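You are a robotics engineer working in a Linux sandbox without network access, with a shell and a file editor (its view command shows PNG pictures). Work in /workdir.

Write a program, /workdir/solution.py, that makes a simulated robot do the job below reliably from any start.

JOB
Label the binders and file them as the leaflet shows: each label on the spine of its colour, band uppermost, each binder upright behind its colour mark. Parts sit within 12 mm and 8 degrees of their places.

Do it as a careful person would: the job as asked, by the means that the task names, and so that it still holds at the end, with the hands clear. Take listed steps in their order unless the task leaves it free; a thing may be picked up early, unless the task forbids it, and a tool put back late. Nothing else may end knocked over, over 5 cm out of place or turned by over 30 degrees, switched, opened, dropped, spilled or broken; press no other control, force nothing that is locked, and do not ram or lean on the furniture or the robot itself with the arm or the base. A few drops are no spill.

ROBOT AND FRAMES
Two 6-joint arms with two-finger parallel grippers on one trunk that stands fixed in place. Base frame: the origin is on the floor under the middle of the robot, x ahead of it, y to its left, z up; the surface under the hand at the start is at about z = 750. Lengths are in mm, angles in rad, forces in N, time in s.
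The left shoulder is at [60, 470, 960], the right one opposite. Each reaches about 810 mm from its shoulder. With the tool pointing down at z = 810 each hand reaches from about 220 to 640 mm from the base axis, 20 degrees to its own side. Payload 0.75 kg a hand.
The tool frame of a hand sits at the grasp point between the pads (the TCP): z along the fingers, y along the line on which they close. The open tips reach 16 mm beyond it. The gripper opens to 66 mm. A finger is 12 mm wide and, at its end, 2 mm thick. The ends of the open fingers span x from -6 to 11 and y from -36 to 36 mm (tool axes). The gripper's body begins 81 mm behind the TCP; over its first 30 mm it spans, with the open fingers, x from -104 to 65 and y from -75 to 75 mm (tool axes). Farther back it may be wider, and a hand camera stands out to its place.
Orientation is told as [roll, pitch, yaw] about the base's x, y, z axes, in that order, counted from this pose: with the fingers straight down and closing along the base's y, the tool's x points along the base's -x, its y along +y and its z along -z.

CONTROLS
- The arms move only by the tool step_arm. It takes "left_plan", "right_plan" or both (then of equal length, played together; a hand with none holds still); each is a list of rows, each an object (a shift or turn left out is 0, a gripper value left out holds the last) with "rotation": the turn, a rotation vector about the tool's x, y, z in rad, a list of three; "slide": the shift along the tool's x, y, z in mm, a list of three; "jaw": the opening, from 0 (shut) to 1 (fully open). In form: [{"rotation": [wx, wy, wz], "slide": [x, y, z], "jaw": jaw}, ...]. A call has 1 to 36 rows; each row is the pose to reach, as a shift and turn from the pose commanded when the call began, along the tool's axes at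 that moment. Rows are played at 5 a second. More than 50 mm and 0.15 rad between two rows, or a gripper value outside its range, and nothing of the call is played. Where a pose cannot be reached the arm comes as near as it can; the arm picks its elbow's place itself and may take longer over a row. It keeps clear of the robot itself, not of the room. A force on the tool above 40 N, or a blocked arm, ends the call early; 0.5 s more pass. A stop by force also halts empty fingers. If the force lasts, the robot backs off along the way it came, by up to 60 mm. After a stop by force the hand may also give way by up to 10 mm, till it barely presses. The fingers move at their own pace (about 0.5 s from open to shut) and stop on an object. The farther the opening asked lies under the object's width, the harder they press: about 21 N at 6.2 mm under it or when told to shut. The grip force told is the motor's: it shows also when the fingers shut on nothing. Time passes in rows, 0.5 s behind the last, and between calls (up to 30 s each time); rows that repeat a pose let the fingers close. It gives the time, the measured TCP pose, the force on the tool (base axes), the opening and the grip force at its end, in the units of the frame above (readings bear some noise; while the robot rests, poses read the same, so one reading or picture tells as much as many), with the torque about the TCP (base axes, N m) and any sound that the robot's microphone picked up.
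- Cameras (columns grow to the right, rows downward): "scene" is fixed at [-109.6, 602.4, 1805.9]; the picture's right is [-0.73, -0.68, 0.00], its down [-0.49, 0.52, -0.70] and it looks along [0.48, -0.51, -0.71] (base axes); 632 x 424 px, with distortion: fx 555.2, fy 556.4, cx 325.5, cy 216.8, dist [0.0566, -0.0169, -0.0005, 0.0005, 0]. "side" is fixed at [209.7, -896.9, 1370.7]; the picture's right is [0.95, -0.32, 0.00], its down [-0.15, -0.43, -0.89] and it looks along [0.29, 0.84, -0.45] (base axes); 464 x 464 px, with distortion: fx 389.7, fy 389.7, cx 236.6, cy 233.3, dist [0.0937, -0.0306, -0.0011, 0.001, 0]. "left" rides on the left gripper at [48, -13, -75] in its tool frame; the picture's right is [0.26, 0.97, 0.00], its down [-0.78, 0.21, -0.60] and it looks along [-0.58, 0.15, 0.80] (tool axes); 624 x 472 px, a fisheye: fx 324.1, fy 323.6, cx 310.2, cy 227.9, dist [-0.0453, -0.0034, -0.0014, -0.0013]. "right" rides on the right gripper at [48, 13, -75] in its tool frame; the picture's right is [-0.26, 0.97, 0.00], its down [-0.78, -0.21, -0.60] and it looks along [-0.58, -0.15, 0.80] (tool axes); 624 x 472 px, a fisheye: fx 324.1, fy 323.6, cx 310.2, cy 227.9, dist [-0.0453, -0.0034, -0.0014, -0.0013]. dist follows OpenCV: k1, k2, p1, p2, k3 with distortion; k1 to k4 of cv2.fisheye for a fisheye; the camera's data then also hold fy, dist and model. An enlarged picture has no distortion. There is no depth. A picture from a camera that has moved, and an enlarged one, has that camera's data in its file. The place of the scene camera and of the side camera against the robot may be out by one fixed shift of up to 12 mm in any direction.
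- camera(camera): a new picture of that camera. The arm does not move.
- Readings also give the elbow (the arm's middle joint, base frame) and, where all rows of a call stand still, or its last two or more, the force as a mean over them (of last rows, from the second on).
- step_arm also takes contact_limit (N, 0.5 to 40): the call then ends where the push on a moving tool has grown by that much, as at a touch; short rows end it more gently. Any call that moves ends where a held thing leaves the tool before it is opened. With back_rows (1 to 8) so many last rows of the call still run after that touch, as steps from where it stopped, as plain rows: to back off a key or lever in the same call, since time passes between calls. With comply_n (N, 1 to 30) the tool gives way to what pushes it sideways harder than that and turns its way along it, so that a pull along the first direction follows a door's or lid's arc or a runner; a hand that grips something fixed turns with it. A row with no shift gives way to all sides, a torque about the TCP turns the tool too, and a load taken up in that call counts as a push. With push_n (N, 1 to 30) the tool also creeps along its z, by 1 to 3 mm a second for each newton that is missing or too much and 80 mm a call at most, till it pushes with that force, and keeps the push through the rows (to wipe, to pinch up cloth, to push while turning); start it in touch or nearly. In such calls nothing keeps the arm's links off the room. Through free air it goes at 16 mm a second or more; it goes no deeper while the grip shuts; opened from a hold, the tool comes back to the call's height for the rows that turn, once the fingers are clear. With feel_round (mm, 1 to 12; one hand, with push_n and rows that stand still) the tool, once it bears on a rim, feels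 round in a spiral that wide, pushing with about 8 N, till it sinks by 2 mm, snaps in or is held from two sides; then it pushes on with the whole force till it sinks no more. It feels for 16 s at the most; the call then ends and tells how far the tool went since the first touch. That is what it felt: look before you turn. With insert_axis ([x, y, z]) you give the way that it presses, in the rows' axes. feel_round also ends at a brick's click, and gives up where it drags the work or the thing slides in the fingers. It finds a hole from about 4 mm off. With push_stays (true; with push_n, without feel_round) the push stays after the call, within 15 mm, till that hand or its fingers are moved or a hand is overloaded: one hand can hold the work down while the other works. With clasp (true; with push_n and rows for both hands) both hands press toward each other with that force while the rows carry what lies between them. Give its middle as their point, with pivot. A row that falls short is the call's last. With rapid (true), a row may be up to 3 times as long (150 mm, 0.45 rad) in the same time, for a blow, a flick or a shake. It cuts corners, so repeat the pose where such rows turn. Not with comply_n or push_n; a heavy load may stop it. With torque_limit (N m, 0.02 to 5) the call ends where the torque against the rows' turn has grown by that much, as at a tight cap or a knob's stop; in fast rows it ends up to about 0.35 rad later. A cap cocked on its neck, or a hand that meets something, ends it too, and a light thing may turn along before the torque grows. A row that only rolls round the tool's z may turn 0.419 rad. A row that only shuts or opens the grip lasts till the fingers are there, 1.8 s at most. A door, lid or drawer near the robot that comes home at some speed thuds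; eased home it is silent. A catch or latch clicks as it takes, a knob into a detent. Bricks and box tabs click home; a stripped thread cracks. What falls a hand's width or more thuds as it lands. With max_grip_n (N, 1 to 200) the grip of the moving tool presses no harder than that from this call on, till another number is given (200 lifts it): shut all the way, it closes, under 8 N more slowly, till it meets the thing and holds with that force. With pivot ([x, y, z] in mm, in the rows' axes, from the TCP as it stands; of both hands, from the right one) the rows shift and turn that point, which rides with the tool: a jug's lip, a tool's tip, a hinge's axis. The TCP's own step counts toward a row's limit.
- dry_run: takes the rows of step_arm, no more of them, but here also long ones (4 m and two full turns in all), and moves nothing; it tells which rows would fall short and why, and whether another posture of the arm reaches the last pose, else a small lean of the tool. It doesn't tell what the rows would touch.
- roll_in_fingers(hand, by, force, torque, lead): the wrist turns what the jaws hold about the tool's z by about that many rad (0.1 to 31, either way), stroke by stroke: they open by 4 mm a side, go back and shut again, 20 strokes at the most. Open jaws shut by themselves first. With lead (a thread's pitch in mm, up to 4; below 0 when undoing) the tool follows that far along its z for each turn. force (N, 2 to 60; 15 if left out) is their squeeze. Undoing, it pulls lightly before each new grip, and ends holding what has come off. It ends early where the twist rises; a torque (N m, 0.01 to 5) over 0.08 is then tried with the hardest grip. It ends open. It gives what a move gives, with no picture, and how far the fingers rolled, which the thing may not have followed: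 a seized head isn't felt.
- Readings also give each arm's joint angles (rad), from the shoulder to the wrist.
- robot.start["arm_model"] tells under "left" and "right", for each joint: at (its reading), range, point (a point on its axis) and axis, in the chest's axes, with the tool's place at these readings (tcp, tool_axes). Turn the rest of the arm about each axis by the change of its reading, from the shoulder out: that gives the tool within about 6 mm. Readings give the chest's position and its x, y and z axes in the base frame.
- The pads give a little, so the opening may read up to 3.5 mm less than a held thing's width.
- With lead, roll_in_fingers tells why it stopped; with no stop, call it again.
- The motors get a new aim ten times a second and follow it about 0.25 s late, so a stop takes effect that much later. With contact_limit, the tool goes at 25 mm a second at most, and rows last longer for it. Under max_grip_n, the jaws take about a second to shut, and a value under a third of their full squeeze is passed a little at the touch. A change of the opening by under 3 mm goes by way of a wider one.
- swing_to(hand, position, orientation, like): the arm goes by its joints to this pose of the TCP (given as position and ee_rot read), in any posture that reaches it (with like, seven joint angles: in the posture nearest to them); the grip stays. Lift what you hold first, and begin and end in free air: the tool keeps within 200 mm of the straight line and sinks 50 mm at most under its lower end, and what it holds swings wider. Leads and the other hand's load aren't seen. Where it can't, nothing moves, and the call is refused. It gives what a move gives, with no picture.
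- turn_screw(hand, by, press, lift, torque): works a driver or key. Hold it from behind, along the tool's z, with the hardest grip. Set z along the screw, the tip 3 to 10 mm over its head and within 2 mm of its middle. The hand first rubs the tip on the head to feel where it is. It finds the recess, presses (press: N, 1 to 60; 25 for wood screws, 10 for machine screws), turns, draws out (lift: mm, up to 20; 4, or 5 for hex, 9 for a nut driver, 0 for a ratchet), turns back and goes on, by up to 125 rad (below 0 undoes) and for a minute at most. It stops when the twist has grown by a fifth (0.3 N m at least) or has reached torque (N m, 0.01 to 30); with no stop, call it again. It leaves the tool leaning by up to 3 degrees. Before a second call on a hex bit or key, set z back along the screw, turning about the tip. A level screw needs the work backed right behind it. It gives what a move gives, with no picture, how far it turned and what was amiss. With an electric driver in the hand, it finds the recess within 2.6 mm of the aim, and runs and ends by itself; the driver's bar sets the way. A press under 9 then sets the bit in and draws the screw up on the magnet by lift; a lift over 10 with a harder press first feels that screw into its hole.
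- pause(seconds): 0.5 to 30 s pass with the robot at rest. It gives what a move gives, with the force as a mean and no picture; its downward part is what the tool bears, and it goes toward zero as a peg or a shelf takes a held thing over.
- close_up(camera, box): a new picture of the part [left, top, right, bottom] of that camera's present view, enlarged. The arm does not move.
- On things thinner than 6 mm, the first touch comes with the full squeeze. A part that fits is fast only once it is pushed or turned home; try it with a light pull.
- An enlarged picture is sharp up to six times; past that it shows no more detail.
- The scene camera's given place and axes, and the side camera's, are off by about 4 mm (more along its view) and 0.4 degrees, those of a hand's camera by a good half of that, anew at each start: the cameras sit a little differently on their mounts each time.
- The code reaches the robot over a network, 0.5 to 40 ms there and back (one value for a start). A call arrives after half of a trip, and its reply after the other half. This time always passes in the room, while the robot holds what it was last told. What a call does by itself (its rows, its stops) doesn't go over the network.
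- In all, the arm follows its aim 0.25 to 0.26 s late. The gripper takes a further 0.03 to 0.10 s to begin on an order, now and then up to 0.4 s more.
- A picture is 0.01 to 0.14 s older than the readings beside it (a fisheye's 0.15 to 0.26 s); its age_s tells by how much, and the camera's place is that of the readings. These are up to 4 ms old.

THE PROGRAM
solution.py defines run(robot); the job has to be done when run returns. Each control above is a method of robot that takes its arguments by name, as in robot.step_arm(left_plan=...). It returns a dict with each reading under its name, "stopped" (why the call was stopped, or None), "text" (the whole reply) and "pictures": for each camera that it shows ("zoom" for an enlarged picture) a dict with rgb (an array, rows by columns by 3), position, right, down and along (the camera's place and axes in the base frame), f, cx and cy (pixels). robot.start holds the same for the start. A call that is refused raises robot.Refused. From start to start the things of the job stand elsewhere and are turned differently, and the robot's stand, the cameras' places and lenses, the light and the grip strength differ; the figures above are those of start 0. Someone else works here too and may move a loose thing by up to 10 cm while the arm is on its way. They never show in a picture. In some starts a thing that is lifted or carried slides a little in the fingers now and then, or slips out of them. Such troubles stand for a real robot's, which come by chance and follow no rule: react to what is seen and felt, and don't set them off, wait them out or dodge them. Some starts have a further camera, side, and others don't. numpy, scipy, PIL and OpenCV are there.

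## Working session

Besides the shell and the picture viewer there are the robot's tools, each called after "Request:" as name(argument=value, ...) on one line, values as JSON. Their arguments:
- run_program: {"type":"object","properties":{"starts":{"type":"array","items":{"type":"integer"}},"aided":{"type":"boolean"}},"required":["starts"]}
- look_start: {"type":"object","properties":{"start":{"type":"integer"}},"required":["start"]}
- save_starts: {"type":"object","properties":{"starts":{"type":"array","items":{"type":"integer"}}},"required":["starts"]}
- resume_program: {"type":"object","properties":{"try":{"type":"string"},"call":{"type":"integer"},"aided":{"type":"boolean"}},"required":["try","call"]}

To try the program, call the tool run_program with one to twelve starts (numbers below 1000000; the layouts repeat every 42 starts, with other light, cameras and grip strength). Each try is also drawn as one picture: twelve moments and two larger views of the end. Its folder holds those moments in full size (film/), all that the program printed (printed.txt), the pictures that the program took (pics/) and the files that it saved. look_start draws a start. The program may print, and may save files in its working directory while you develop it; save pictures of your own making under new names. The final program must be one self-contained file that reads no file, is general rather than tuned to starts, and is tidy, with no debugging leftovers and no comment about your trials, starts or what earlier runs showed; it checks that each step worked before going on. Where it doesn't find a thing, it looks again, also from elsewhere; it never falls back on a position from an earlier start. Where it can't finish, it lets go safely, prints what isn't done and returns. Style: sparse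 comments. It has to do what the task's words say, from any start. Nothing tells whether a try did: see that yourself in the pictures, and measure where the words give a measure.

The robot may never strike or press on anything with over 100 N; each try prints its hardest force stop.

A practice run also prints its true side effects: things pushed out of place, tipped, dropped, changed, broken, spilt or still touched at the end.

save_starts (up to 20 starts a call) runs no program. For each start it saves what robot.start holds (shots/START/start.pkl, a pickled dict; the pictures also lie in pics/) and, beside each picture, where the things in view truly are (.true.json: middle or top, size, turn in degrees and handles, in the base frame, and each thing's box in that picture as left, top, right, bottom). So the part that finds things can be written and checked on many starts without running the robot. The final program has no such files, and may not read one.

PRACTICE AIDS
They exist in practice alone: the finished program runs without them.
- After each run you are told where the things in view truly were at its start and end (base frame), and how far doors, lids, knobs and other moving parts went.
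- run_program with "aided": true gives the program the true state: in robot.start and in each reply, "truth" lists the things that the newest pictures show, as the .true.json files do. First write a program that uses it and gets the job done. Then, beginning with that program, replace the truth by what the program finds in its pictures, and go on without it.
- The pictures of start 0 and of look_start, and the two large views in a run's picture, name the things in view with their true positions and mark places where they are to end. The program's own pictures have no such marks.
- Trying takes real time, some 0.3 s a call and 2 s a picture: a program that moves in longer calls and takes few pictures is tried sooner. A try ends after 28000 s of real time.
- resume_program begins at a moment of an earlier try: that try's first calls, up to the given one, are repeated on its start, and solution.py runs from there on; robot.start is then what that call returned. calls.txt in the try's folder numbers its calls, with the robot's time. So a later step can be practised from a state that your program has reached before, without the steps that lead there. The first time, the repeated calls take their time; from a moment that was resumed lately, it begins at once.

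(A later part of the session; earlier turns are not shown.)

```bash
cd /workdir; cat src/10_base.py src/20_arm.py
```

```text
"""Labels six binders and files them in the holder, behind their colour marks."""
from itertools import islice

import cv2
import numpy as np
from scipy.optimize import linear_sum_assignment
from scipy.sparse.csgraph import dijkstra
from scipy.spatial.transform import Rotation

inv, norm = np.linalg.inv, np.linalg.norm
X, Y, Z = np.eye(3)
TABLE = 750.0


class Trouble(Exception):
    """A step did not work out."""


class NoWay(Trouble):
    pass


class Blocked(Trouble):
    pass


class Lost(Trouble):
    def __init__(self, name):
        super().__init__(f'the {name + " binder" * (name in LEAFLET_MARKS)} is not where it was')
        self.name = name


class Slip(Trouble):
    def __init__(self, colour, thing, place):
        super().__init__(f'the {colour} {thing} slipped out of the fingers')
        self.colour, self.thing, self.place = colour, thing, place


# ---------------------------------------------------------------- geometry

def pose(R=None, p=(0, 0, 0)):
    T = np.eye(4)
    if R is not None:
        T[:3, :3] = R
    T[:3, 3] = p
    return T


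def rot(axis, angle):
    angle = np.asarray(angle, float)
    i, j = (axis + 1) % 3, (axis + 2) % 3
    R = np.zeros(angle.shape + (3, 3))
    R[..., axis, axis] = 1
    R[..., i, i] = R[..., j, j] = np.cos(angle)
    R[..., j, i] = np.sin(angle)
    R[..., i, j] = -np.sin(angle)
    return R


def rotvec(T):
    return Rotation.from_matrix(T[..., :3, :3]).as_rotvec()


def shift(x=0, y=0, z=0):
    return pose(p=(x, y, z))


def flat(x, y, z, yaw):
    return pose(rot(2, yaw), (x, y, z))


def yaw_of(T):
    return np.arctan2(T[1, 0], T[0, 0])


def wrap(angle):
    return (angle + np.pi) % (2 * np.pi) - np.pi


def apply(T, points):
    moved = np.asarray(points, float) @ np.swapaxes(T[..., :3, :3], -1, -2)
    return moved + (T[:3, 3] if T.ndim == 2 else T[..., None, :3, 3])


def apart(A, B):
    return norm(A[:3, 3] - B[:3, 3]), norm(rotvec(inv(A) @ B))


def line_of_poses(A, B, step=15, turn=0.06):
    far, angle = apart(A, B)
    n = int(max(1, np.ceil(far / step), np.ceil(angle / turn)))
    spin = rotvec(inv(A) @ B)
    return [pose(A[:3, :3] @ Rotation.from_rotvec(spin * t).as_matrix(), A[:3, 3] + t * (B[:3, 3] - A[:3, 3]))
            for t in np.arange(1, n + 1) / n]


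DOWN = np.diag([-1.0, 1.0, -1.0])


def grasp(point, lean=0.0, flip=False):
    """Tool pose pointing down at a point, closing along y, its wrist leaning toward -x."""
    return pose(rot(1, -lean) @ rot(2, np.pi * flip) @ DOWN, point)


# -------------------------------------------------------------- kinematics

SHOULDER = {'left': np.array([60.0, 470, 960]), 'right': np.array([60.0, -470, 960])}
UPPER_ARM, FOREARM, HAND = np.array([59.5, 0, 300]), 300.0, 199.7
LOWEST = np.array([-1.9, -1.815, 0.2, -3.054, 0.15, -3.054])
HIGHEST = np.array([1.9, 1.2217, 3.1067, 3.054, 2.199, 3.054])


def chain(side, q):
    q = np.asarray(q, float)
    base = rot(2, q[..., 0])
    upper = base @ rot(1, q[..., 1])
    fore = base @ rot(1, q[..., 1] + q[..., 2])
    elbow = SHOULDER[side] + upper @ UPPER_ARM
    wrist = elbow + FOREARM * fore[..., 2]
    T = np.zeros(q.shape[:-1] + (4, 4))
    T[..., :3, :3] = fore @ rot(2, q[..., 3]) @ rot(1, q[..., 4]) @ rot(2, q[..., 5])
    T[..., :3, 3] = wrist + HAND * T[..., :3, 2]
    T[..., 3, 3] = 1
    return elbow, wrist, T


def fk(side, q):
    return chain(side, q)[2]


def ik(side, T):
    """Joint angles with the wrist bent forward; out of reach, the elbow comes out below its range."""
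    T = np.asarray(T, float)
    w = T[..., :3, 3] - HAND * T[..., :3, 2] - SHOULDER[side]
    length, offset = norm(UPPER_ARM), np.arctan2(UPPER_ARM[0], UPPER_ARM[2])
    c = ((w * w).sum(-1) - length ** 2 - FOREARM ** 2) / (2 * length * FOREARM)
    bend = np.arccos(np.clip(c, -1, 1)) - np.maximum(c - 1, 0)
    pan = np.arctan2(w[..., 1], w[..., 0])
    lift = (np.arctan2(np.hypot(w[..., 0], w[..., 1]), w[..., 2]) - offset
            - np.arctan2(FOREARM * np.sin(bend), length + FOREARM * np.cos(bend)))
    M = np.swapaxes(rot(2, pan) @ rot(1, lift + bend + offset), -1, -2) @ T[..., :3, :3]
    return np.stack([pan, lift, bend + offset, np.arctan2(M[..., 1, 2], M[..., 0, 2]),
                     np.arccos(np.clip(M[..., 2, 2], -1, 1)), np.arctan2(M[..., 2, 1], -M[..., 2, 0])], -1)


def slack(q):
    """How far the joints stay from the ends of their ranges."""
    return np.minimum(q - LOWEST - [0, 0, 0.1, 0, 0, 0], HIGHEST - q).min(-1)


def sag(q):
    """How far each joint gives under the upper arm, the forearm and the hand."""
    base = rot(2, q[0])
    fore = base @ rot(1, q[1] + q[2])
    rolled = fore @ rot(2, q[3])
    tool = rolled @ rot(1, q[4]) @ rot(2, q[5])
    axes = np.array([Z, base[:, 1], base[:, 1], fore[:, 2], rolled[:, 1], tool[:, 2]])
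    links = np.array([base @ rot(1, q[1]) @ UPPER_ARM / 306, fore[:, 2], tool[:, 2], tool[:, 0]])
    return (SAG * (axes @ np.cross(links, -Z).T)).sum(1)


# --------------------------------------------------------------------- arms

SAG = np.array([[0, 0, 0, 0], [21, 9, 4, 0], [0, 10.5, 3, 0], [0, 0, 9, 0], [0, 0, 6, -1.5], [0, 0, 0, -1.5]]) / 1000
FRICTION = np.array([4.3, 9.5, 7.5, 2.8, 2.0, 4.5]) / 1000
# The hand's error against the readings: an offset of each joint, and a shift of the TCP.
DRIFT = np.array([0.002, 0.002, 0.003, 0.005, 0.006, 0.005, 1.8, 1.8, 1.6])


def first_doubt():
    """The joints' offsets are large, but leave the TCP near its reading while the tool points down."""
    q = ik('left', grasp(SHOULDER['left'] + (430, 0, -60)))
    levers = (fk('left', q + 1e-4 * np.eye(6)) - fk('left', q))[:, :3, 3] / 1e-4
    doubt = np.diag(np.r_[np.zeros(6), 4, 4, 4, np.ones(6)])
    doubt[:6, :6] = inv(np.diag(np.array([0.022, 0.015, 0.02, 0.06, 0.025, 0.045]) ** -2) + levers @ levers.T / 3.5 ** 2)
    return doubt


class Arm:
    """One soft arm: q are the motors' angles, poses are the hand's true ones as far as they are known."""

    def __init__(self, robot, side):
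        self.robot, self.side = robot, side
        self.error, self.doubt = np.zeros(9), first_doubt()
        self.bias = np.zeros(6)
        self.mount = MOUNT[side]
        self.load = self.label = self.colour = None
        self.take(robot.start)
        self.aim = self.holding()

    def take(self, reply):
        name = self.side
        R = Rotation.from_euler('xyz', reply[name + '_ee_rot']).as_matrix() @ DOWN
        self.q = ik(name, pose(R, reply[name + '_position']))
        self.opening = reply[name + '_opening']
        self.force = np.array(reply.get(name + '_mean force', reply[name + '_wrist_force']))
        self.reply = reply

    def fk(self, q, more=0):
        error = self.error + more
        return shift(*error[6:]) @ fk(self.side, q + error[:6])

    def ik(self, T):
        return ik(self.side, shift(*-self.error[6:]) @ T) - self.error[:6]

    @property
    def pose(self):
        return self.fk(self.q)

    @property
    def camera(self):
        return self.pose @ self.mount

    @property
    def widest(self):
        return None if self.colour else 66

    def holding(self):
        """The commanded pose that just holds the arm where it is."""
        return fk(self.side, self.q - sag(self.q) - self.bias / 2)

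    def anchor(self):
        """Makes the commanded pose known; for free air only."""
        self.bias[:] = 0
        self.aim = self.holding()
        angles = Rotation.from_matrix(self.aim[:3, :3] @ DOWN).as_euler('xyz')
        try:
            self.take(self.robot.swing_to(hand=self.side, position=self.aim[:3, 3].tolist(),
                                          orientation=angles.tolist(), like=list(self.reply[self.side + '_joint angles'])))
        except self.robot.Refused:
            pass

    def send(self, aims, jaw=None, **options):
        """Plays commanded poses."""
        for first in range(0, len(aims), 36):
            rows = []
            for T in aims[first:first + 36]:
                D = inv(self.aim) @ T
                rows.append({'rotation': rotvec(D).tolist(), 'slide': D[:3, 3].tolist()})
                if jaw is not None:
                    rows[-1]['jaw'] = jaw / 66
            self.take(self.robot.step_arm(**{self.side + '_plan': rows}, **options))
            stopped = self.reply['stopped']
            self.aim = fk(self.side, self.q) if stopped else T
            self.check_hold()
            if stopped:
                raise Blocked(f'the {self.side} arm was stopped')

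    def check_hold(self):
        if self.colour and (self.opening < 12 or 'left the tool' in (self.reply['stopped'] or '')):
            thing, held = ('label', self.label) if self.load is None else ('binder', self.load)
            slip = Slip(self.colour, thing, self.pose @ held)
            self.load = self.label = self.colour = None
            raise slip

    def follow(self, path, step=40, turn=0.13, jaw=None, **options):
        """Goes through the given joint angles, allowing for sag and friction."""
        orders, last, pull = [ik(self.side, self.aim)], self.q, 0
        for q in path:
            pull = np.tanh((q - last) / 0.002 + pull)
            orders.append(np.clip(q - sag(q) - self.bias + FRICTION * pull, LOWEST + 0.04, HIGHEST - 0.04))
            last = q
        change = min(1, 0.05 + np.abs(last - self.q).max())
        fade = np.r_[np.ones(6), np.full(3, 1 - 0.25 * change), np.ones(6)]
        self.error = self.error * fade[:9]
        self.doubt = self.doubt * np.outer(fade, fade) + np.diag(np.r_[DRIFT ** 2, np.zeros(6)]) * change
        self.send(self.rows(np.array(orders), step, turn), jaw, **options)

    def rows(self, orders, step, turn):
        fine = np.vstack([orders[:1]] + [np.linspace(a, b, int(np.abs(b - a).max() / 0.004) + 2)[1:]
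                                         for a, b in zip(orders, orders[1:])])
        T = fk(self.side, fine)
        along = np.cumsum(np.maximum.reduce([norm(np.diff(T[:, :3, 3], axis=0), axis=1) / step,
                                             norm(rotvec(inv(T[:-1]) @ T[1:]), axis=1) / turn,
                                             np.abs(np.diff(fine, axis=0)).max(1) / 0.2]))
        marks = np.linspace(0, along[-1], int(along[-1]) + 2)[1:]
        return list(T[1 + np.minimum(np.searchsorted(along, marks), len(along) - 1)])

    def slide(self, *poses, **options):
        """Moves the tool in straight lines."""
        way = [self.pose]
        for T in poses:
            way += line_of_poses(way[-1], T)
        path = self.ik(way[1:])
        if slack(path).min() < -0.08 or np.abs(np.diff(np.vstack([self.q, path]), axis=0)).max() > 0.8:
            raise Trouble(f'the {self.side} arm does not reach there')
        self.follow(path, **options)

    def creep(self, *poses, stage=24, lag=8, came=()):
        """Moves in short stages; when something holds the hand back, it returns the way it came."""
        way = [*came, self.pose]
        try:
            for T in poses:
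                for goal in line_of_poses(way[-1], T, stage, 0.2):
                    self.slide(goal, step=12)
                    if apart(self.pose, goal)[0] > lag:
                        show(self, 'held back', goal)
                        raise Blocked(f'something is in the way of the {self.side} hand')
                    way.append(goal)
        except Trouble:
            self.slide(*way[::-1], step=15)
            raise

    def settle(self, goal, within=1.0, tries=3, **options):
        """Moves to a pose nearby and works off what is left."""
        for _ in range(tries):
            far, angle = apart(self.pose, goal)
            if far < within and angle < within * 0.012:
                break
            self.slide(goal, **options)
            self.bias += 0.6 * np.clip(self.q - self.ik(goal), -0.02, 0.02)

    def jaw(self, opening, rows=1, **options):
        """Moves the fingers while the motors just hold the arm where it is."""
        self.send(line_of_poses(self.aim, self.holding(), 40, 0.12) + [self.holding()] * (rows - 1), opening, **options)
        return self.opening

    def release(self, *openings):
        self.load = self.label = self.colour = None
        for opening in openings:
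            self.jaw(opening, 2)

    def picture(self):
        self.take(self.robot.pause(seconds=0.5))
        self.check_hold()
        return View(self.robot.camera(camera=self.side)['pictures'][self.side])

    def view(self, top=False):
        view = self.picture()
        view.cover_fingers(self.mount, self.opening)
        if self.label is not None:
            self.see_held_label(view)
        elif top and self.load is not None:
            self.see_held_top(view)
        return self.cover_held(view)

    def blank_view(self, opening):
        """What the hand and its load would leave free of a picture."""
        view = View(self.robot.start['pictures'][self.side])
        view.cover_fingers(self.mount, opening)
        return self.cover_held(view)

    def cover_held(self, view):
        for held, corners in ((self.load, BINDER_CORNERS), (self.label, LABEL_CORNERS)):
            if held is not None:
                view.cover(apply(inv(self.mount) @ held, corners))
        return view

    def see_held_label(self, view):
        fits = [(view.fit(field_edges(self.colour, 2), lambda x: inv(self.mount) @ self.label @ guess @ nudged(x),
                          np.diag(np.square([4, 1.5, 4, 0.04, 0.15, 0.05])), (24, 12, 6, 3)), guess)
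                for guess in (np.eye(4), shift(z=-5), shift(7), shift(-7), pose(rot(1, 0.2)), pose(rot(1, -0.2)))]
        fit, guess = max(fits, key=lambda pair: pair[0].count * pair[0].share + 4 * (pair is fits[0]))
        change = guess @ nudged(fit.x)
        DBG('held label', fit.count, round(fit.share, 2), change[:3, 3], np.degrees(rotvec(change)), f'#{view.n}')
        if fit.count >= 25 and fit.share > 0.6:
            self.label = self.label @ change

    def see_held_top(self, view):
        top = inv(self.mount) @ self.load @ TOP_EDGE
        edges = top_edges(self.colour, inv(top)[:3, 3], True)
        fits = [(view.fit(edges, lambda x: top @ guess @ nudged(x), np.diag(np.square([1.5, 1, 4, 0.003, 0.04, 0.006])), (12, 6, 3)), guess)
                for guess in (np.eye(4), shift(z=-9), pose(rot(1, 0.1)), pose(rot(1, -0.1)))]
        fit, guess = max(fits, key=lambda pair: pair[0].share + 0.06 * (pair is fits[0]))
        change = guess @ nudged(fit.x)
        DBG('held top', fit.count, round(fit.share, 2), change[:3, 3], np.degrees(rotvec(change)), f'#{view.n}')
        if fit.count >= 30 and fit.share > 0.6:
            self.load = self.load @ TOP_EDGE @ shift(change[0, 3], 0, change[2, 3]) @ pose(rot(1, rotvec(change)[1])) @ UPRIGHT

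    def locate(self, view, guesses, model, freedom=None, reaches=(14, 8, 4, 3)):
        """Fits a thing's place and the arm's error to a picture; with no freedom given, it is the thing seen last."""
        spread, best = self.doubt + np.diag(np.r_[np.zeros(9), 0.3, 0.3, np.zeros(4)]), None
        if freedom is not None:
            spread[:9, 9:], spread[9:] = 0, np.c_[np.zeros((6, 9)), np.diag(np.square(freedom))]
        for T in guesses:
            eye = self.camera[:3, 3]
            seen, boxes = model(T, apply(inv(T), eye))
            seen = seen[~hidden(eye, apply(T, seen[:, :3]), boxes)]
            if len(seen) < 12:
                continue
            fit = view.fit(seen, lambda x: inv(self.fk(self.q, x[:9]) @ self.mount) @ T @ nudged(x[9:]), spread, reaches)
            fit.place, fit.edges = T @ nudged(fit.x[9:]), seen
            fit.strain = fit.x[:9] @ inv(self.doubt[:9, :9]) @ fit.x[:9]
            fit.merit = fit.count * fit.share - fit.strain / 2 - 0.4 * min(20, apart(T, guesses[0])[0])
            if best is None or fit.merit > best.merit:
                best = fit
        return best

    def believe(self, fit):
        self.error, self.doubt = self.error + fit.x[:9], fit.spread + np.diag(np.r_[DRIFT ** 2, np.zeros(6)]) * 0.02
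        return fit.place
```

```bash
cd /workdir; cat src/30_vision.py src/40_things.py src/45_search.py
```

```text
# ------------------------------------------------------------------- vision

MOUNT = {'left': pose(Rotation.from_rotvec(np.radians([-31.14, -23.97, 72.44])).as_matrix(), (47.7, -12.65, -75.5)),
         'right': pose(Rotation.from_rotvec(np.radians([-25.67, -33.35, 100.81])).as_matrix(), (47.7, 12.65, -75.5))}
TINTS = {'red': (40, 40, 24), 'orange': (54, 45, 57), 'yellow': (70, 55, 98), 'green': (48, 33, 153),
         'blue': (40, 46, 285), 'purple': (37, 44, 304), 'liner': (82, 38, 106)}
LAB = {name: np.array([light, chroma * np.cos(np.radians(hue)), chroma * np.sin(np.radians(hue))])
       for name, (light, chroma, hue) in TINTS.items()}
LAB['white'] = np.array([88.0, 0, 0])
BRIGHTER = X
FINGER = np.array([(8.2, 0, 15.3), (-0.7, 0, 15.3), (-27.4, 8.5, -45), (8.2, 5.6, 15.3), (16.6, 21.7, -25)])


def sample(image, pixels):
    shape, n = pixels.shape[:-1], pixels.size // 2
    padded = np.zeros((-(-n // 1000) * 1000, 2), 'f4')
    padded[:n] = pixels.reshape(-1, 2)
    values = cv2.remap(image, padded.reshape(-1, 1000, 2), None, cv2.INTER_LINEAR)
    return values.reshape(len(padded), -1)[:n].reshape(shape + image.shape[2:])


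def edge(a, b, outward, change, step=4.0, facing=(0, 0, 0)):
    """Samples of a line: place, direction, outward side, colour change outward, side it is seen from."""
    a, b = np.array(a, float), np.array(b, float)
    n = max(1, round(norm(b - a) / step))
    places = a + (np.arange(n)[:, None] + 0.5) / n * (b - a)
    return np.c_[places, np.tile(np.r_[(b - a) / norm(b - a), outward, change / norm(change), facing], (n, 1))]


def moved(T, edges):
    out = edges.copy()
    out[:, :3] = apply(T, edges[:, :3])
    for k in (3, 6, 12):
        out[:, k:k + 3] = edges[:, k:k + 3] @ T[:3, :3].T
    return out


def patch(xs, ys, zs, kind=None, weight=0):
    """Points at which a kind of colour is expected or, with a negative weight, not expected."""
    points = np.stack(np.meshgrid(xs, ys, zs), -1).reshape(-1, 3).astype(float)
    return points, kind, weight


def box(T, low, high):
    low, high = np.array(low, float), np.array(high, float)
    return T @ shift(*(low + high) / 2), (high - low) / 2


def pierce(start, way, half):
    """Where rays enter a box about the origin (infinite where they miss it), and along which axis."""
    near, far = (-np.copysign(half, way) - start) / way, (np.copysign(half, way) - start) / way
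    depth = near.max(-1)
    return np.where(np.maximum(depth, 0) < far.min(-1), depth, np.inf), near.argmax(-1)


def free_depth(eye, ways, boxes):
    depths = [pierce(apply(inv(T), eye), ways @ T[:3, :3] + 1e-9, half)[0] for T, half in boxes]
    return np.min(depths + [np.full(len(ways), np.inf)], 0)


def hidden(eye, points, boxes):
    return free_depth(eye, points - eye, boxes) < 1


class View:
    """A picture of a hand camera; points are given in the camera's frame."""

    def __init__(self, picture):
        self.lens = picture
        self.lab = cv2.GaussianBlur(cv2.cvtColor(picture['rgb'].astype('f4') / 255, cv2.COLOR_RGB2Lab), (0, 0), 0.7)
        self.clear = np.zeros(self.lab.shape[:2], 'u1')
        cv2.circle(self.clear, (int(picture['cx']), int(picture['cy'])), 305, 1, -1)
        self.clear[:4] = self.clear[-4:] = self.clear[:, :4] = self.clear[:, -4:] = 0

    def project(self, points):
        x, y, z = np.moveaxis(points, -1, 0)
        r = np.hypot(x, y) + 1e-9
        angle, k = np.minimum(np.arctan2(r, z), 1.4), self.lens['dist']
        a2 = angle * angle
        scale = angle * (1 + a2 * (k[0] + a2 * (k[1] + a2 * (k[2] + a2 * k[3])))) / r
        return np.stack([self.lens['f'] * x * scale + self.lens['cx'], self.lens['fy'] * y * scale + self.lens['cy']], -1)

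    def rays(self, pixels):
        angles = np.linspace(0, 1.4, 200)
        radii = (self.project(np.c_[np.sin(angles), 0 * angles, np.cos(angles)])[:, 0] - self.lens['cx']) / self.lens['f']
        off = (pixels - (self.lens['cx'], self.lens['cy'])) / (self.lens['f'], self.lens['fy']) + 1e-9
        angle = np.interp(norm(off, axis=1), radii, angles)
        return np.c_[off * (np.sin(angle) / norm(off, axis=1))[:, None], np.cos(angle)]

    def cover(self, corners):
        """Leaves out what lies behind a convex body."""
        i, j = np.triu_indices(len(corners), 1)
        pixels = self.project(np.linspace(corners[i], corners[j], 9).reshape(-1, 3))
        hull = cv2.convexHull(pixels.round().astype('i4'))
        cv2.fillConvexPoly(self.clear, hull, 0)
        cv2.polylines(self.clear, [hull], True, 0, 9)

    def cover_fingers(self, mount, opening):
        for side in (1, -1):
            for part in (np.vstack([FINGER, (17, 4, -25), (-27, 27, -45)]),
                         np.array([(x, y, z) for x, z in ((17, -33), (24, -46), (28, -66), (-26, -45), (-26, -68))
                                   for y in (7, 30)], float)):
                self.cover(apply(inv(mount), (part + (0, opening / 2, 0)) * (1, side, 1)))

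    def likeness(self, kind):
        light, a, b = np.moveaxis(self.lab, -1, 0)
        chroma = np.hypot(a, b)
        if kind == 'dark':
            usual = np.percentile(light[self.clear > 0], 75)
            return np.clip((0.68 - light / usual) / 0.2, 0, 1) * np.clip((18 - chroma) / 6, 0, 1)
        off = wrap(np.arctan2(b, a) - np.radians(TINTS[kind][2]))
        width = np.radians({'blue': 13, 'purple': 13, 'green': 28}.get(kind, 20))
        return np.clip((chroma - 11) / 9, 0, 1) * np.exp(-(off / width) ** 4)

    def search(self, camera, patches, guesses, grain, keep=4):
        """The best few of many places (x, y, z, yaw) of a level thing, each refined, by its colours."""
        distance = np.median(norm(guesses[:, :3] - camera[:3, 3], axis=1))
        signs = {kind: ((2 * self.likeness(kind) - 1) * self.clear).astype('f4') for _, kind, _ in patches}
        random = np.random.default_rng(0)

        def score(places, blur):
            maps = {k: cv2.GaussianBlur(m, (0, 0), max(0.6, blur * self.lens['f'] / distance)) for k, m in signs.items()}
            T = np.tile(np.eye(4, dtype='f4'), (len(places), 1, 1))
            T[:, :3, :3], T[:, :3, 3] = rot(2, places[:, 3]), places[:, :3]
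            T = inv(camera).astype('f4') @ T
            return sum(weight * sample(maps[kind], self.project(apply(T, points).astype('f4'))).mean(1)
                       for points, kind, weight in patches)

        scores, best = np.concatenate([score(part, grain / 3) for part in np.array_split(guesses, len(guesses) // 8000 + 1)]), []
        for _ in range(keep):
            best.append(guesses[np.argmax(scores)])
            near = norm(guesses[:, :2] - best[-1][:2], axis=1) < 2.1 * grain
            scores[near & (np.abs(wrap(guesses[:, 3] - best[-1][3])) < 0.5)] = -9
        best = np.array(best)
        for spread in grain * 0.6 ** np.arange(1, 6):
            tries = best[:, None] + random.normal(size=(keep, 150, 4)) * spread * [1, 1, 0.6, 0.01]
            tries[:, 0] = best
            scores = score(tries.reshape(-1, 4), spread / 3).reshape(keep, -1)
            best = tries[np.arange(keep), scores.argmax(1)]
        return best[np.argsort(-scores.max(1))]

    def shows(self, T, edges):
        points = apply(T, edges[:, :3])
        return (sample(self.clear, self.project(points)) > 0) & (((edges[:, 12:] @ T[:3, :3].T) * points).sum(1) <= 0)

    def trace(self, T, edges, reach):
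        """Where each edge sample shows: pixels, normals, which are in view and which were found."""
        points = apply(T, edges[:, :3])
        pixels = self.project(points)
        along, outward = (self.project(points + 0.2 * edges[:, k:k + 3] @ T[:3, :3].T) - pixels for k in (3, 6))
        normals = along[:, ::-1] * (-1, 1) / (norm(along, axis=1)[:, None] + 1e-9)
        normals *= np.sign((normals * outward).sum(1))[:, None]
        steps = np.arange(-reach - 1.5, reach + 1.6, 0.5)
        lines = pixels[:, None] + steps[:, None] * normals[:, None]
        colours = sample(self.lab, lines)
        change = colours[:, 4:] - colours[:, :-4]
        match = (change * edges[:, None, 9:12]).sum(2)
        match *= np.clip(1.6 * match / (norm(change, axis=2) + 1e-6), 0, 1) * sample(self.clear, lines[:, 2:-2])
        steps = steps[2:-2]
        peak = np.argmax((np.sqrt(np.maximum(match, 0)) * np.exp(-0.5 * (steps / reach) ** 2))[:, 1:-1], 1) + 1
        before, top, after = (match[np.arange(len(peak)), peak + k] for k in (-1, 0, 1))
        offset = steps[peak] + 0.25 * np.clip((before - after) / np.minimum(before - 2 * top + after, -1e-6), -2, 2)
        shown = self.shows(T, edges)
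        return pixels + offset[:, None] * normals, normals, shown, shown & (top > 2.5)

    def fit(self, edges, place, spread, reaches=(14, 8, 4, 3)):
        """Fits the numbers x, of covariance spread about 0, for which place(x) lays the edges on the picture."""
        x, prior = np.zeros(len(spread)), inv(spread)
        nudges = np.diag(np.sqrt(np.diag(spread))) * 1e-3
        for reach in reaches:
            targets, normals, shown, found = self.trace(place(x), edges, reach)

            def misses(values):
                return ((targets - self.project(apply(place(values), edges[:, :3]))) * normals).sum(1)

            for width in (reach / 1.5, reach / 3, reach / 4):
                miss = misses(x)
                slope = np.stack([(miss - misses(x + n)) / n.sum() for n in nudges], 1)
                weights = found / (1 + (miss / width) ** 2) ** 2 / 6
                information = slope.T @ (slope * weights[:, None]) + prior
                x = x + np.linalg.solve(information, slope.T @ (weights * miss) - prior @ x)
        agree = found & (np.abs(misses(x)) < 1.3)
        return Fit(x, inv(information), shown, agree)


class Fit:
    def __init__(self, x, spread, shown, agree):
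        self.x, self.spread, self.shown, self.agree = x, spread, shown, agree
        self.count = int(agree.sum())
        self.share = self.count / max(1, shown.sum())


def nudged(x):
    return pose(Rotation.from_rotvec(x[3:6]).as_matrix(), x[:3])


def finger_edges(opening):
    front, back, root, outer, flank = FINGER + (0, opening / 2, 0)
    return np.vstack([edge(a * mirror, b * mirror, np.multiply(out, mirror), BRIGHTER, step)
                      for mirror in ((1, 1, 1), (1, -1, 1))
                      for a, b, out, step in ((front, back, Z, 0.7), (back, root, -X, 3), (outer, flank, X, 1.5))])


# ------------------------------------------------------------------- things
# Label: x toward its band. Block: x like the labels', origin in the middle of its top.
# Binder: x toward its top, z out of the spine, origin in the middle of the spine.
# Holder: slots side by side along x, marks toward -y, origin on the table.

LEAFLET_MARKS = ('red', 'blue', 'yellow', 'green', 'purple', 'orange')
BLOCK_TOP, SORTER_TOP, STAND_TOP, UPRIGHT_TOP = 810.3, 926.0, 918.0, 972.0
LABEL_ON_SPINE = 39.3
BINDER_CORNERS = np.array([(x, y, z) for x in (-111, 111) for y in (-12, 12) for z in (-168, 0)], float)
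LABEL_CORNERS = np.array([(x, y, 0) for x in (-33, 33) for y in (-9, 9)], float)
TOP_EDGE = pose(rot(1, np.pi / 2), (111, 0, -84))
UPRIGHT = inv(TOP_EDGE)
MIDDLE = shift(z=-84)
HALF_TURNS = [np.diag([*signs, 1.0]) for signs in ((1, 1, 1), (-1, -1, 1), (1, -1, -1), (-1, 1, -1))]
DIVIDER = np.array([(-92, 38), (-48, 42), (-23, 50), (-6.5, 62), (4, 80), (23, 140), (31, 167), (39, 183),
                    (52, 190), (92, 190)], float)


def outline(x0, x1, y0, y1, change, sides='-x +x -y +y', step=3.0, trim=2):
    lines = {'-x': ((x0, y0 + trim, 0), (x0, y1 - trim, 0), -X), '+x': ((x1, y0 + trim, 0), (x1, y1 - trim, 0), X),
             '-y': ((x0 + trim, y0, 0), (x1 - trim, y0, 0), -Y), '+y': ((x0 + trim, y1, 0), (x1 - trim, y1, 0), Y)}
    return np.vstack([edge(*lines[side], change, step) for side in sides.split()])


def label_place(k):
    return shift(-25.3, (k - 2.5) * 36.3)


BANDS = np.array([label_place(k) @ shift(24) for k in range(6)])
MARKS = np.array([pose(rot(0, np.pi / 2), ((k - 2.5) * 37, -92, 22)) for k in range(6)])


def field_edges(colour, step=3.0):
    return outline(-31.8, 15, -7.7, 7.7, LAB[colour] - LAB['white'] - 15 * BRIGHTER, step=step, trim=1.5)


def label_edges(colour):
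    return np.vstack([field_edges(colour), outline(15, 33, -9, 9, LAB['liner'] - LAB[colour], '+x -y +y')])


def block_edges(labels):
    paler = np.array([-0.5, 0.3, -1])
    parts = [outline(-32, 32, -114, 114, paler, '+x -y +y', 5)]
    parts += [edge((-32, y - 6, 0), (-32, y + 6, 0), -X, paler - BRIGHTER, 3) for y in np.arange(-3, 4) * 36.3]
    return np.vstack(parts + [moved(label_place(k), label_edges(colour)) for colour, k in labels.items()])


def block_patches(labels):
    gaps, rows = np.arange(-3, 4) * 36.3, (np.arange(6) - 2.5) * 36.3
    parts = [patch([-22, -5], gaps, 0, 'liner', 1), patch(20, np.arange(-105, 106, 30), 0, 'liner', 1),
             patch([-42, 42], gaps, 0, 'liner', -0.7), patch([-20, 0, 20], [-124, 124], 0, 'liner', -0.4),
             patch(-32.5, gaps, -35, 'dark', 0.4)]
    taken = rows[list(labels.values())] if labels else rows
    return parts + [patch([-26, -16], taken, 0, 'liner', -0.1 * len(taken))]


def spine_marks(colour, labelled):
    parts = [outline(x - 0.6, x + 0.6, -6, 6, LAB[colour] - LAB['white'], '-x +x', 2, 1) for x in (2.3, 76.4)[:2 - 2 * labelled]]
    for angle in np.arange(16) * np.pi / 8:
        T = flat(-71, 0, 0, angle)
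        parts.append(moved(T, edge((7, -1, 0), (7, 1, 0), X, LAB[colour] - LAB['white'])))
        parts.append(moved(T, edge((4.8, -1, 0), (4.8, 1, 0), X, BRIGHTER)))
    return np.vstack(parts)


def binder_edges(colour, eye, depth=168, labelled=False):
    """The outline of the coloured faces that show from the eye, down to a depth behind the spine, and the spine's marks."""
    paler = -LAB[colour] * (0, 1, 1)
    parts = []
    if eye[2] > 0:
        parts += [spine_marks(colour, labelled), outline(-111, 111, -11, 11, paler, '-x +x', 2)]
    for side in (1, -1):
        y, shows = 11 * side, eye[1] * side > 11
        if shows != (eye[2] > 0):
            parts.append(edge((-109, y, 0), (109, y, 0), side * Y + Z * shows, paler))
        if shows and depth > 160:
            parts.append(edge((-109, y, -168), (109, y, -168), -Z, paler, 6))
        for end in (1, -1):
            if eye[0] * end > 111:
                parts.append(edge((111 * end, y, -2), (111 * end, y, 2 - depth), end * X if shows else side * Y, paler))
            elif shows:
                parts.append(edge((111 * end, y, -2), (111 * end, y, 2 - depth), end * X, paler, 6))
    return np.vstack(parts)


def top_edges(colour, eye, rims=False):
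    """What shows of a binder's top, from its middle: the pages sunk between the covers, and the rim of the spine."""
    tint = LAB[colour] * (0, 1, 1)
    parts = [edge((x, -7, -4), (x, 7, -4), np.sign(x) * X, -BRIGHTER, 2) for x in (-74, 76)]
    for side in (1, -1):
        z = 0 if eye[1] * side > 8.8 else -4
        parts.append(edge((-70, 8.8 * side, z), (70, 8.8 * side, z), -side * Y, LAB['white'] - LAB[colour]))
        if rims and eye[1] * side < 11:
            parts.append(edge((-82, 11 * side, 0), (82, 11 * side, 0), side * Y, -tint))
    if eye[0] > -84:
        parts.append(edge((-84, -10, 0), (-84, 10, 0), -X, -tint, 2))
    return np.vstack(parts)


def upright_edges(colour, eye):
    return np.vstack([moved(UPRIGHT, binder_edges(colour, apply(TOP_EDGE, eye), labelled=True)), top_edges(colour, eye)])


def spine_patches(colour):
    return [patch([-102, -90, -55, -40, -25, -10, 90, 102], [-6, 6], 0, colour, 1), patch(-71, 0, 0, colour, -0.4),
            patch(np.arange(-90, 91, 30), [-19, 19], 0, colour, -0.6), patch([-120, 120], [-5, 5], 0, colour, -0.4)]


def upright_patches(colour):
    along = np.arange(-70, 71, 20)
    return [patch(along, 0, [-40, -110, -180], colour, 1), patch(along, 0, [-250, 40], colour, -0.5),
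            patch([-105, 105], 0, [-40, -110, -180], colour, -0.5)]


def binder_box(T, grow=0.0):
    return box(T, np.array([-111, -11, -168]) - grow, np.array([111, 11, 0]) + grow)


def slot_place(k):
    return pose(np.array([Z, -X, -Y]).T, ((k - 2.5) * 37, -84, 117))


def holder_edges():
    parts = []
    for k in range(7):
        for side in (-1, 1):
            x = (k - 3) * 37 + 1.5 * side
            outer = abs(x) > 112
            for (y0, z0), (y1, z1) in zip(DIVIDER, DIVIDER[1:]):
                parts.append(edge((x, y0, z0), (x, y1, z1), side * X, BRIGHTER * (1 if outer else -1),
                                  4 if outer else 8, -side * X * outer))
    for y, z in ((-92, 38), (92, 190)):
        out = np.sign(y) * Y
        parts.append(edge((-110, y, z), (110, y, z), out, BRIGHTER, 4, -out))
        parts.append(edge((-110, y, 0), (110, y, 0), -Z, BRIGHTER, 6, out))
    for side in (-1, 1):
        parts.append(edge((112.5 * side, -90, 0), (112.5 * side, 90, 0), -Z, BRIGHTER, 6, side * X))
    return np.vstack(parts)


def holder_boxes(T):
    return [box(T, (-112.5, y, 0), (112.5, 92, z)) for y, z in ((-92, 48), (-23, 80), (4, 140), (23, 190))]


def holder_cores(T):
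    return [box(T, (-110, 42, 2), (110, 90, 180)), box(T, (-110, 20, 2), (110, 90, 115)), box(T, (-110, -90, 2), (110, 90, 33))]


def holder_patches():
    """Its body is dark; just outside its outline, the part of each side that faces away is not."""
    rim = [(x, y, z) for x in (-105, 105) for y, z in DIVIDER[[0, 1, 3, 5, 8, 9]] * (0.92, 0.93)]
    body = rim + [(x, y, z) for x in (-100, -50, 0, 50, 100) for y, z in ((-84, 30), (84, 180), (84, 8), (0, 60))]
    beyond = [(x * 1.2, y, z) for x, y, z in rim] + [(x, y, z) for x in (-100, -50, 0, 50, 100) for y, z in ((-112, 40), (108, 195))]
    beyond += [(x, y, 0) for x in (-130, 130) for y in (-80, 0, 80)] + [(x, y, 0) for x in (-90, 0, 90) for y in (-110, 110)]
    return [(np.array(body, float), 'dark', 1), (np.array(beyond, float), 'dark', -0.75)]


# ---------------------------------------------------- search in any position

class Silhouette:
    """Rays of one picture in and round the patches of a binder's colour; signs tell how well each has that colour."""

    def __init__(self, view, camera, colour, blockers, alike=()):
        likeness = cv2.GaussianBlur(view.likeness(colour), (0, 0), 2)
        patches = cv2.morphologyEx((likeness * view.clear > 0.5).astype('u1'), cv2.MORPH_OPEN, np.ones((9, 9)))
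        near = (cv2.distanceTransform(1 - patches, cv2.DIST_L2, 3) < 45) & (view.clear > 0)
        rows, columns = np.nonzero(near)
        picks = np.random.default_rng(0).permutation(len(rows))[:700]
        rows, columns = rows[picks], columns[picks]
        self.eye, self.ways = camera[:3, 3], view.rays(np.c_[columns, rows]) @ camera[:3, :3].T
        self.depths = free_depth(self.eye, self.ways, blockers)
        self.signs = (2 * likeness[rows, columns] - 1) * np.isinf(free_depth(self.eye, self.ways, alike))
        self.seeds = self.ways[(patches[rows, columns] > 0) & (self.signs > 0) & (self.ways[:, 2] < -0.3)]
        self.weight = near.sum() / max(1, len(rows)) / view.lens['f'] ** 2

    def score(self, middles):
        """The area in which binders with these middles would show their colour and do, less that in which they don't."""
        R = middles[:, :3, :3].astype('f4')
        start = ((self.eye - middles[:, None, :3, 3]) @ R).astype('f4')
        ways = self.ways.astype('f4') @ R + np.float32(1e-9)
        depth, axis = pierce(start, ways, np.float32([111, 11, 84]))
        coloured = (depth < self.depths) & ((axis == 1) | ((axis == 2) & (ways[..., 2] < 0)))
        return self.weight * (coloured @ self.signs)


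def half_height(R):
    return np.abs(R[..., 2, :3]) @ (111, 11, 84)


def search_binder(sights, boxes, keep=8):
    """Likely poses of a binder, however it lies, best first."""
    random, n = np.random.default_rng(0), 5000
    sights = [sight for sight in sights if len(sight.seeds) > 15]
    if not sights:
        return []

    def score(T):
        raised = np.minimum(T[:, 2, 3] - half_height(T) - TABLE, 30)
        sunk = np.maximum(-6 - gaps(apply(T @ inv(MIDDLE), BINDER_BALLS[:, :3]), 8, boxes).min(1), 0)
        shown = sum(np.concatenate([sight.score(part) for part in np.array_split(T, len(T) // 500 + 1)]) for sight in sights)
        return shown - np.abs(shown) * (raised / 600 + sunk / 60)

    tilt = np.choose(random.integers(0, 5, n), [0, np.pi / 2, -np.pi / 2, *random.uniform(-np.pi / 2, np.pi / 2, (2, n))])
    spin = random.integers(0, 4, n) * np.pi / 2 + random.normal(size=n) * 0.5 * (random.random(n) < 0.25)
    T = np.tile(np.eye(4), (n, 1, 1))
    T[:, :3, :3] = rot(2, random.uniform(-np.pi, np.pi, n)) @ rot(0, tilt) @ rot(1, spin)
    heights = TABLE + half_height(T) + random.uniform(0, 220, n) * (random.random(n) < 0.3)
    for k, sight in enumerate(sights):
        part = slice(k, n, len(sights))
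        ways = sight.seeds[random.integers(0, len(sight.seeds), (len(T[part]), 2))].sum(1)
        T[part, :3, 3] = sight.eye + ways * ((heights[part] - sight.eye[2]) / ways[:, 2])[:, None]
    scores = score(T)
    for spread, count in zip(0.72 ** np.arange(11), (60, 40, 30, 20, 20, 14, 14, keep, keep, keep, keep)):
        T = T[np.argsort(-scores)[:count]]
        if count == 20:
            T = np.array([T[k] @ S for k in range(5) for S in HALF_TURNS] + list(T[5:]))
        tries = np.repeat(T[:, None], 40, 1)
        noise = random.normal(size=(len(T), 39, 6)) * (random.random((len(T), 39, 6)) < 0.6) * spread
        tries[:, 1:, :3, :3] = Rotation.from_rotvec(0.25 * noise[..., :3].reshape(-1, 3)).as_matrix().reshape(-1, 39, 3, 3) @ T[:, None, :3, :3]
        tries[:, 1:, :3, 3] += 30 * noise[..., 3:]
        tries[..., 2, 3] = np.maximum(tries[..., 2, 3], TABLE + half_height(tries))
        scores = score(tries.reshape(-1, 4, 4)).reshape(len(T), -1)
        T, scores = tries[np.arange(len(T)), scores.argmax(1)], scores.max(1)
    DBG('   search', *np.sort(-scores * 1000).round())
    return list(T[np.argsort(-scores)] @ inv(MIDDLE))
```

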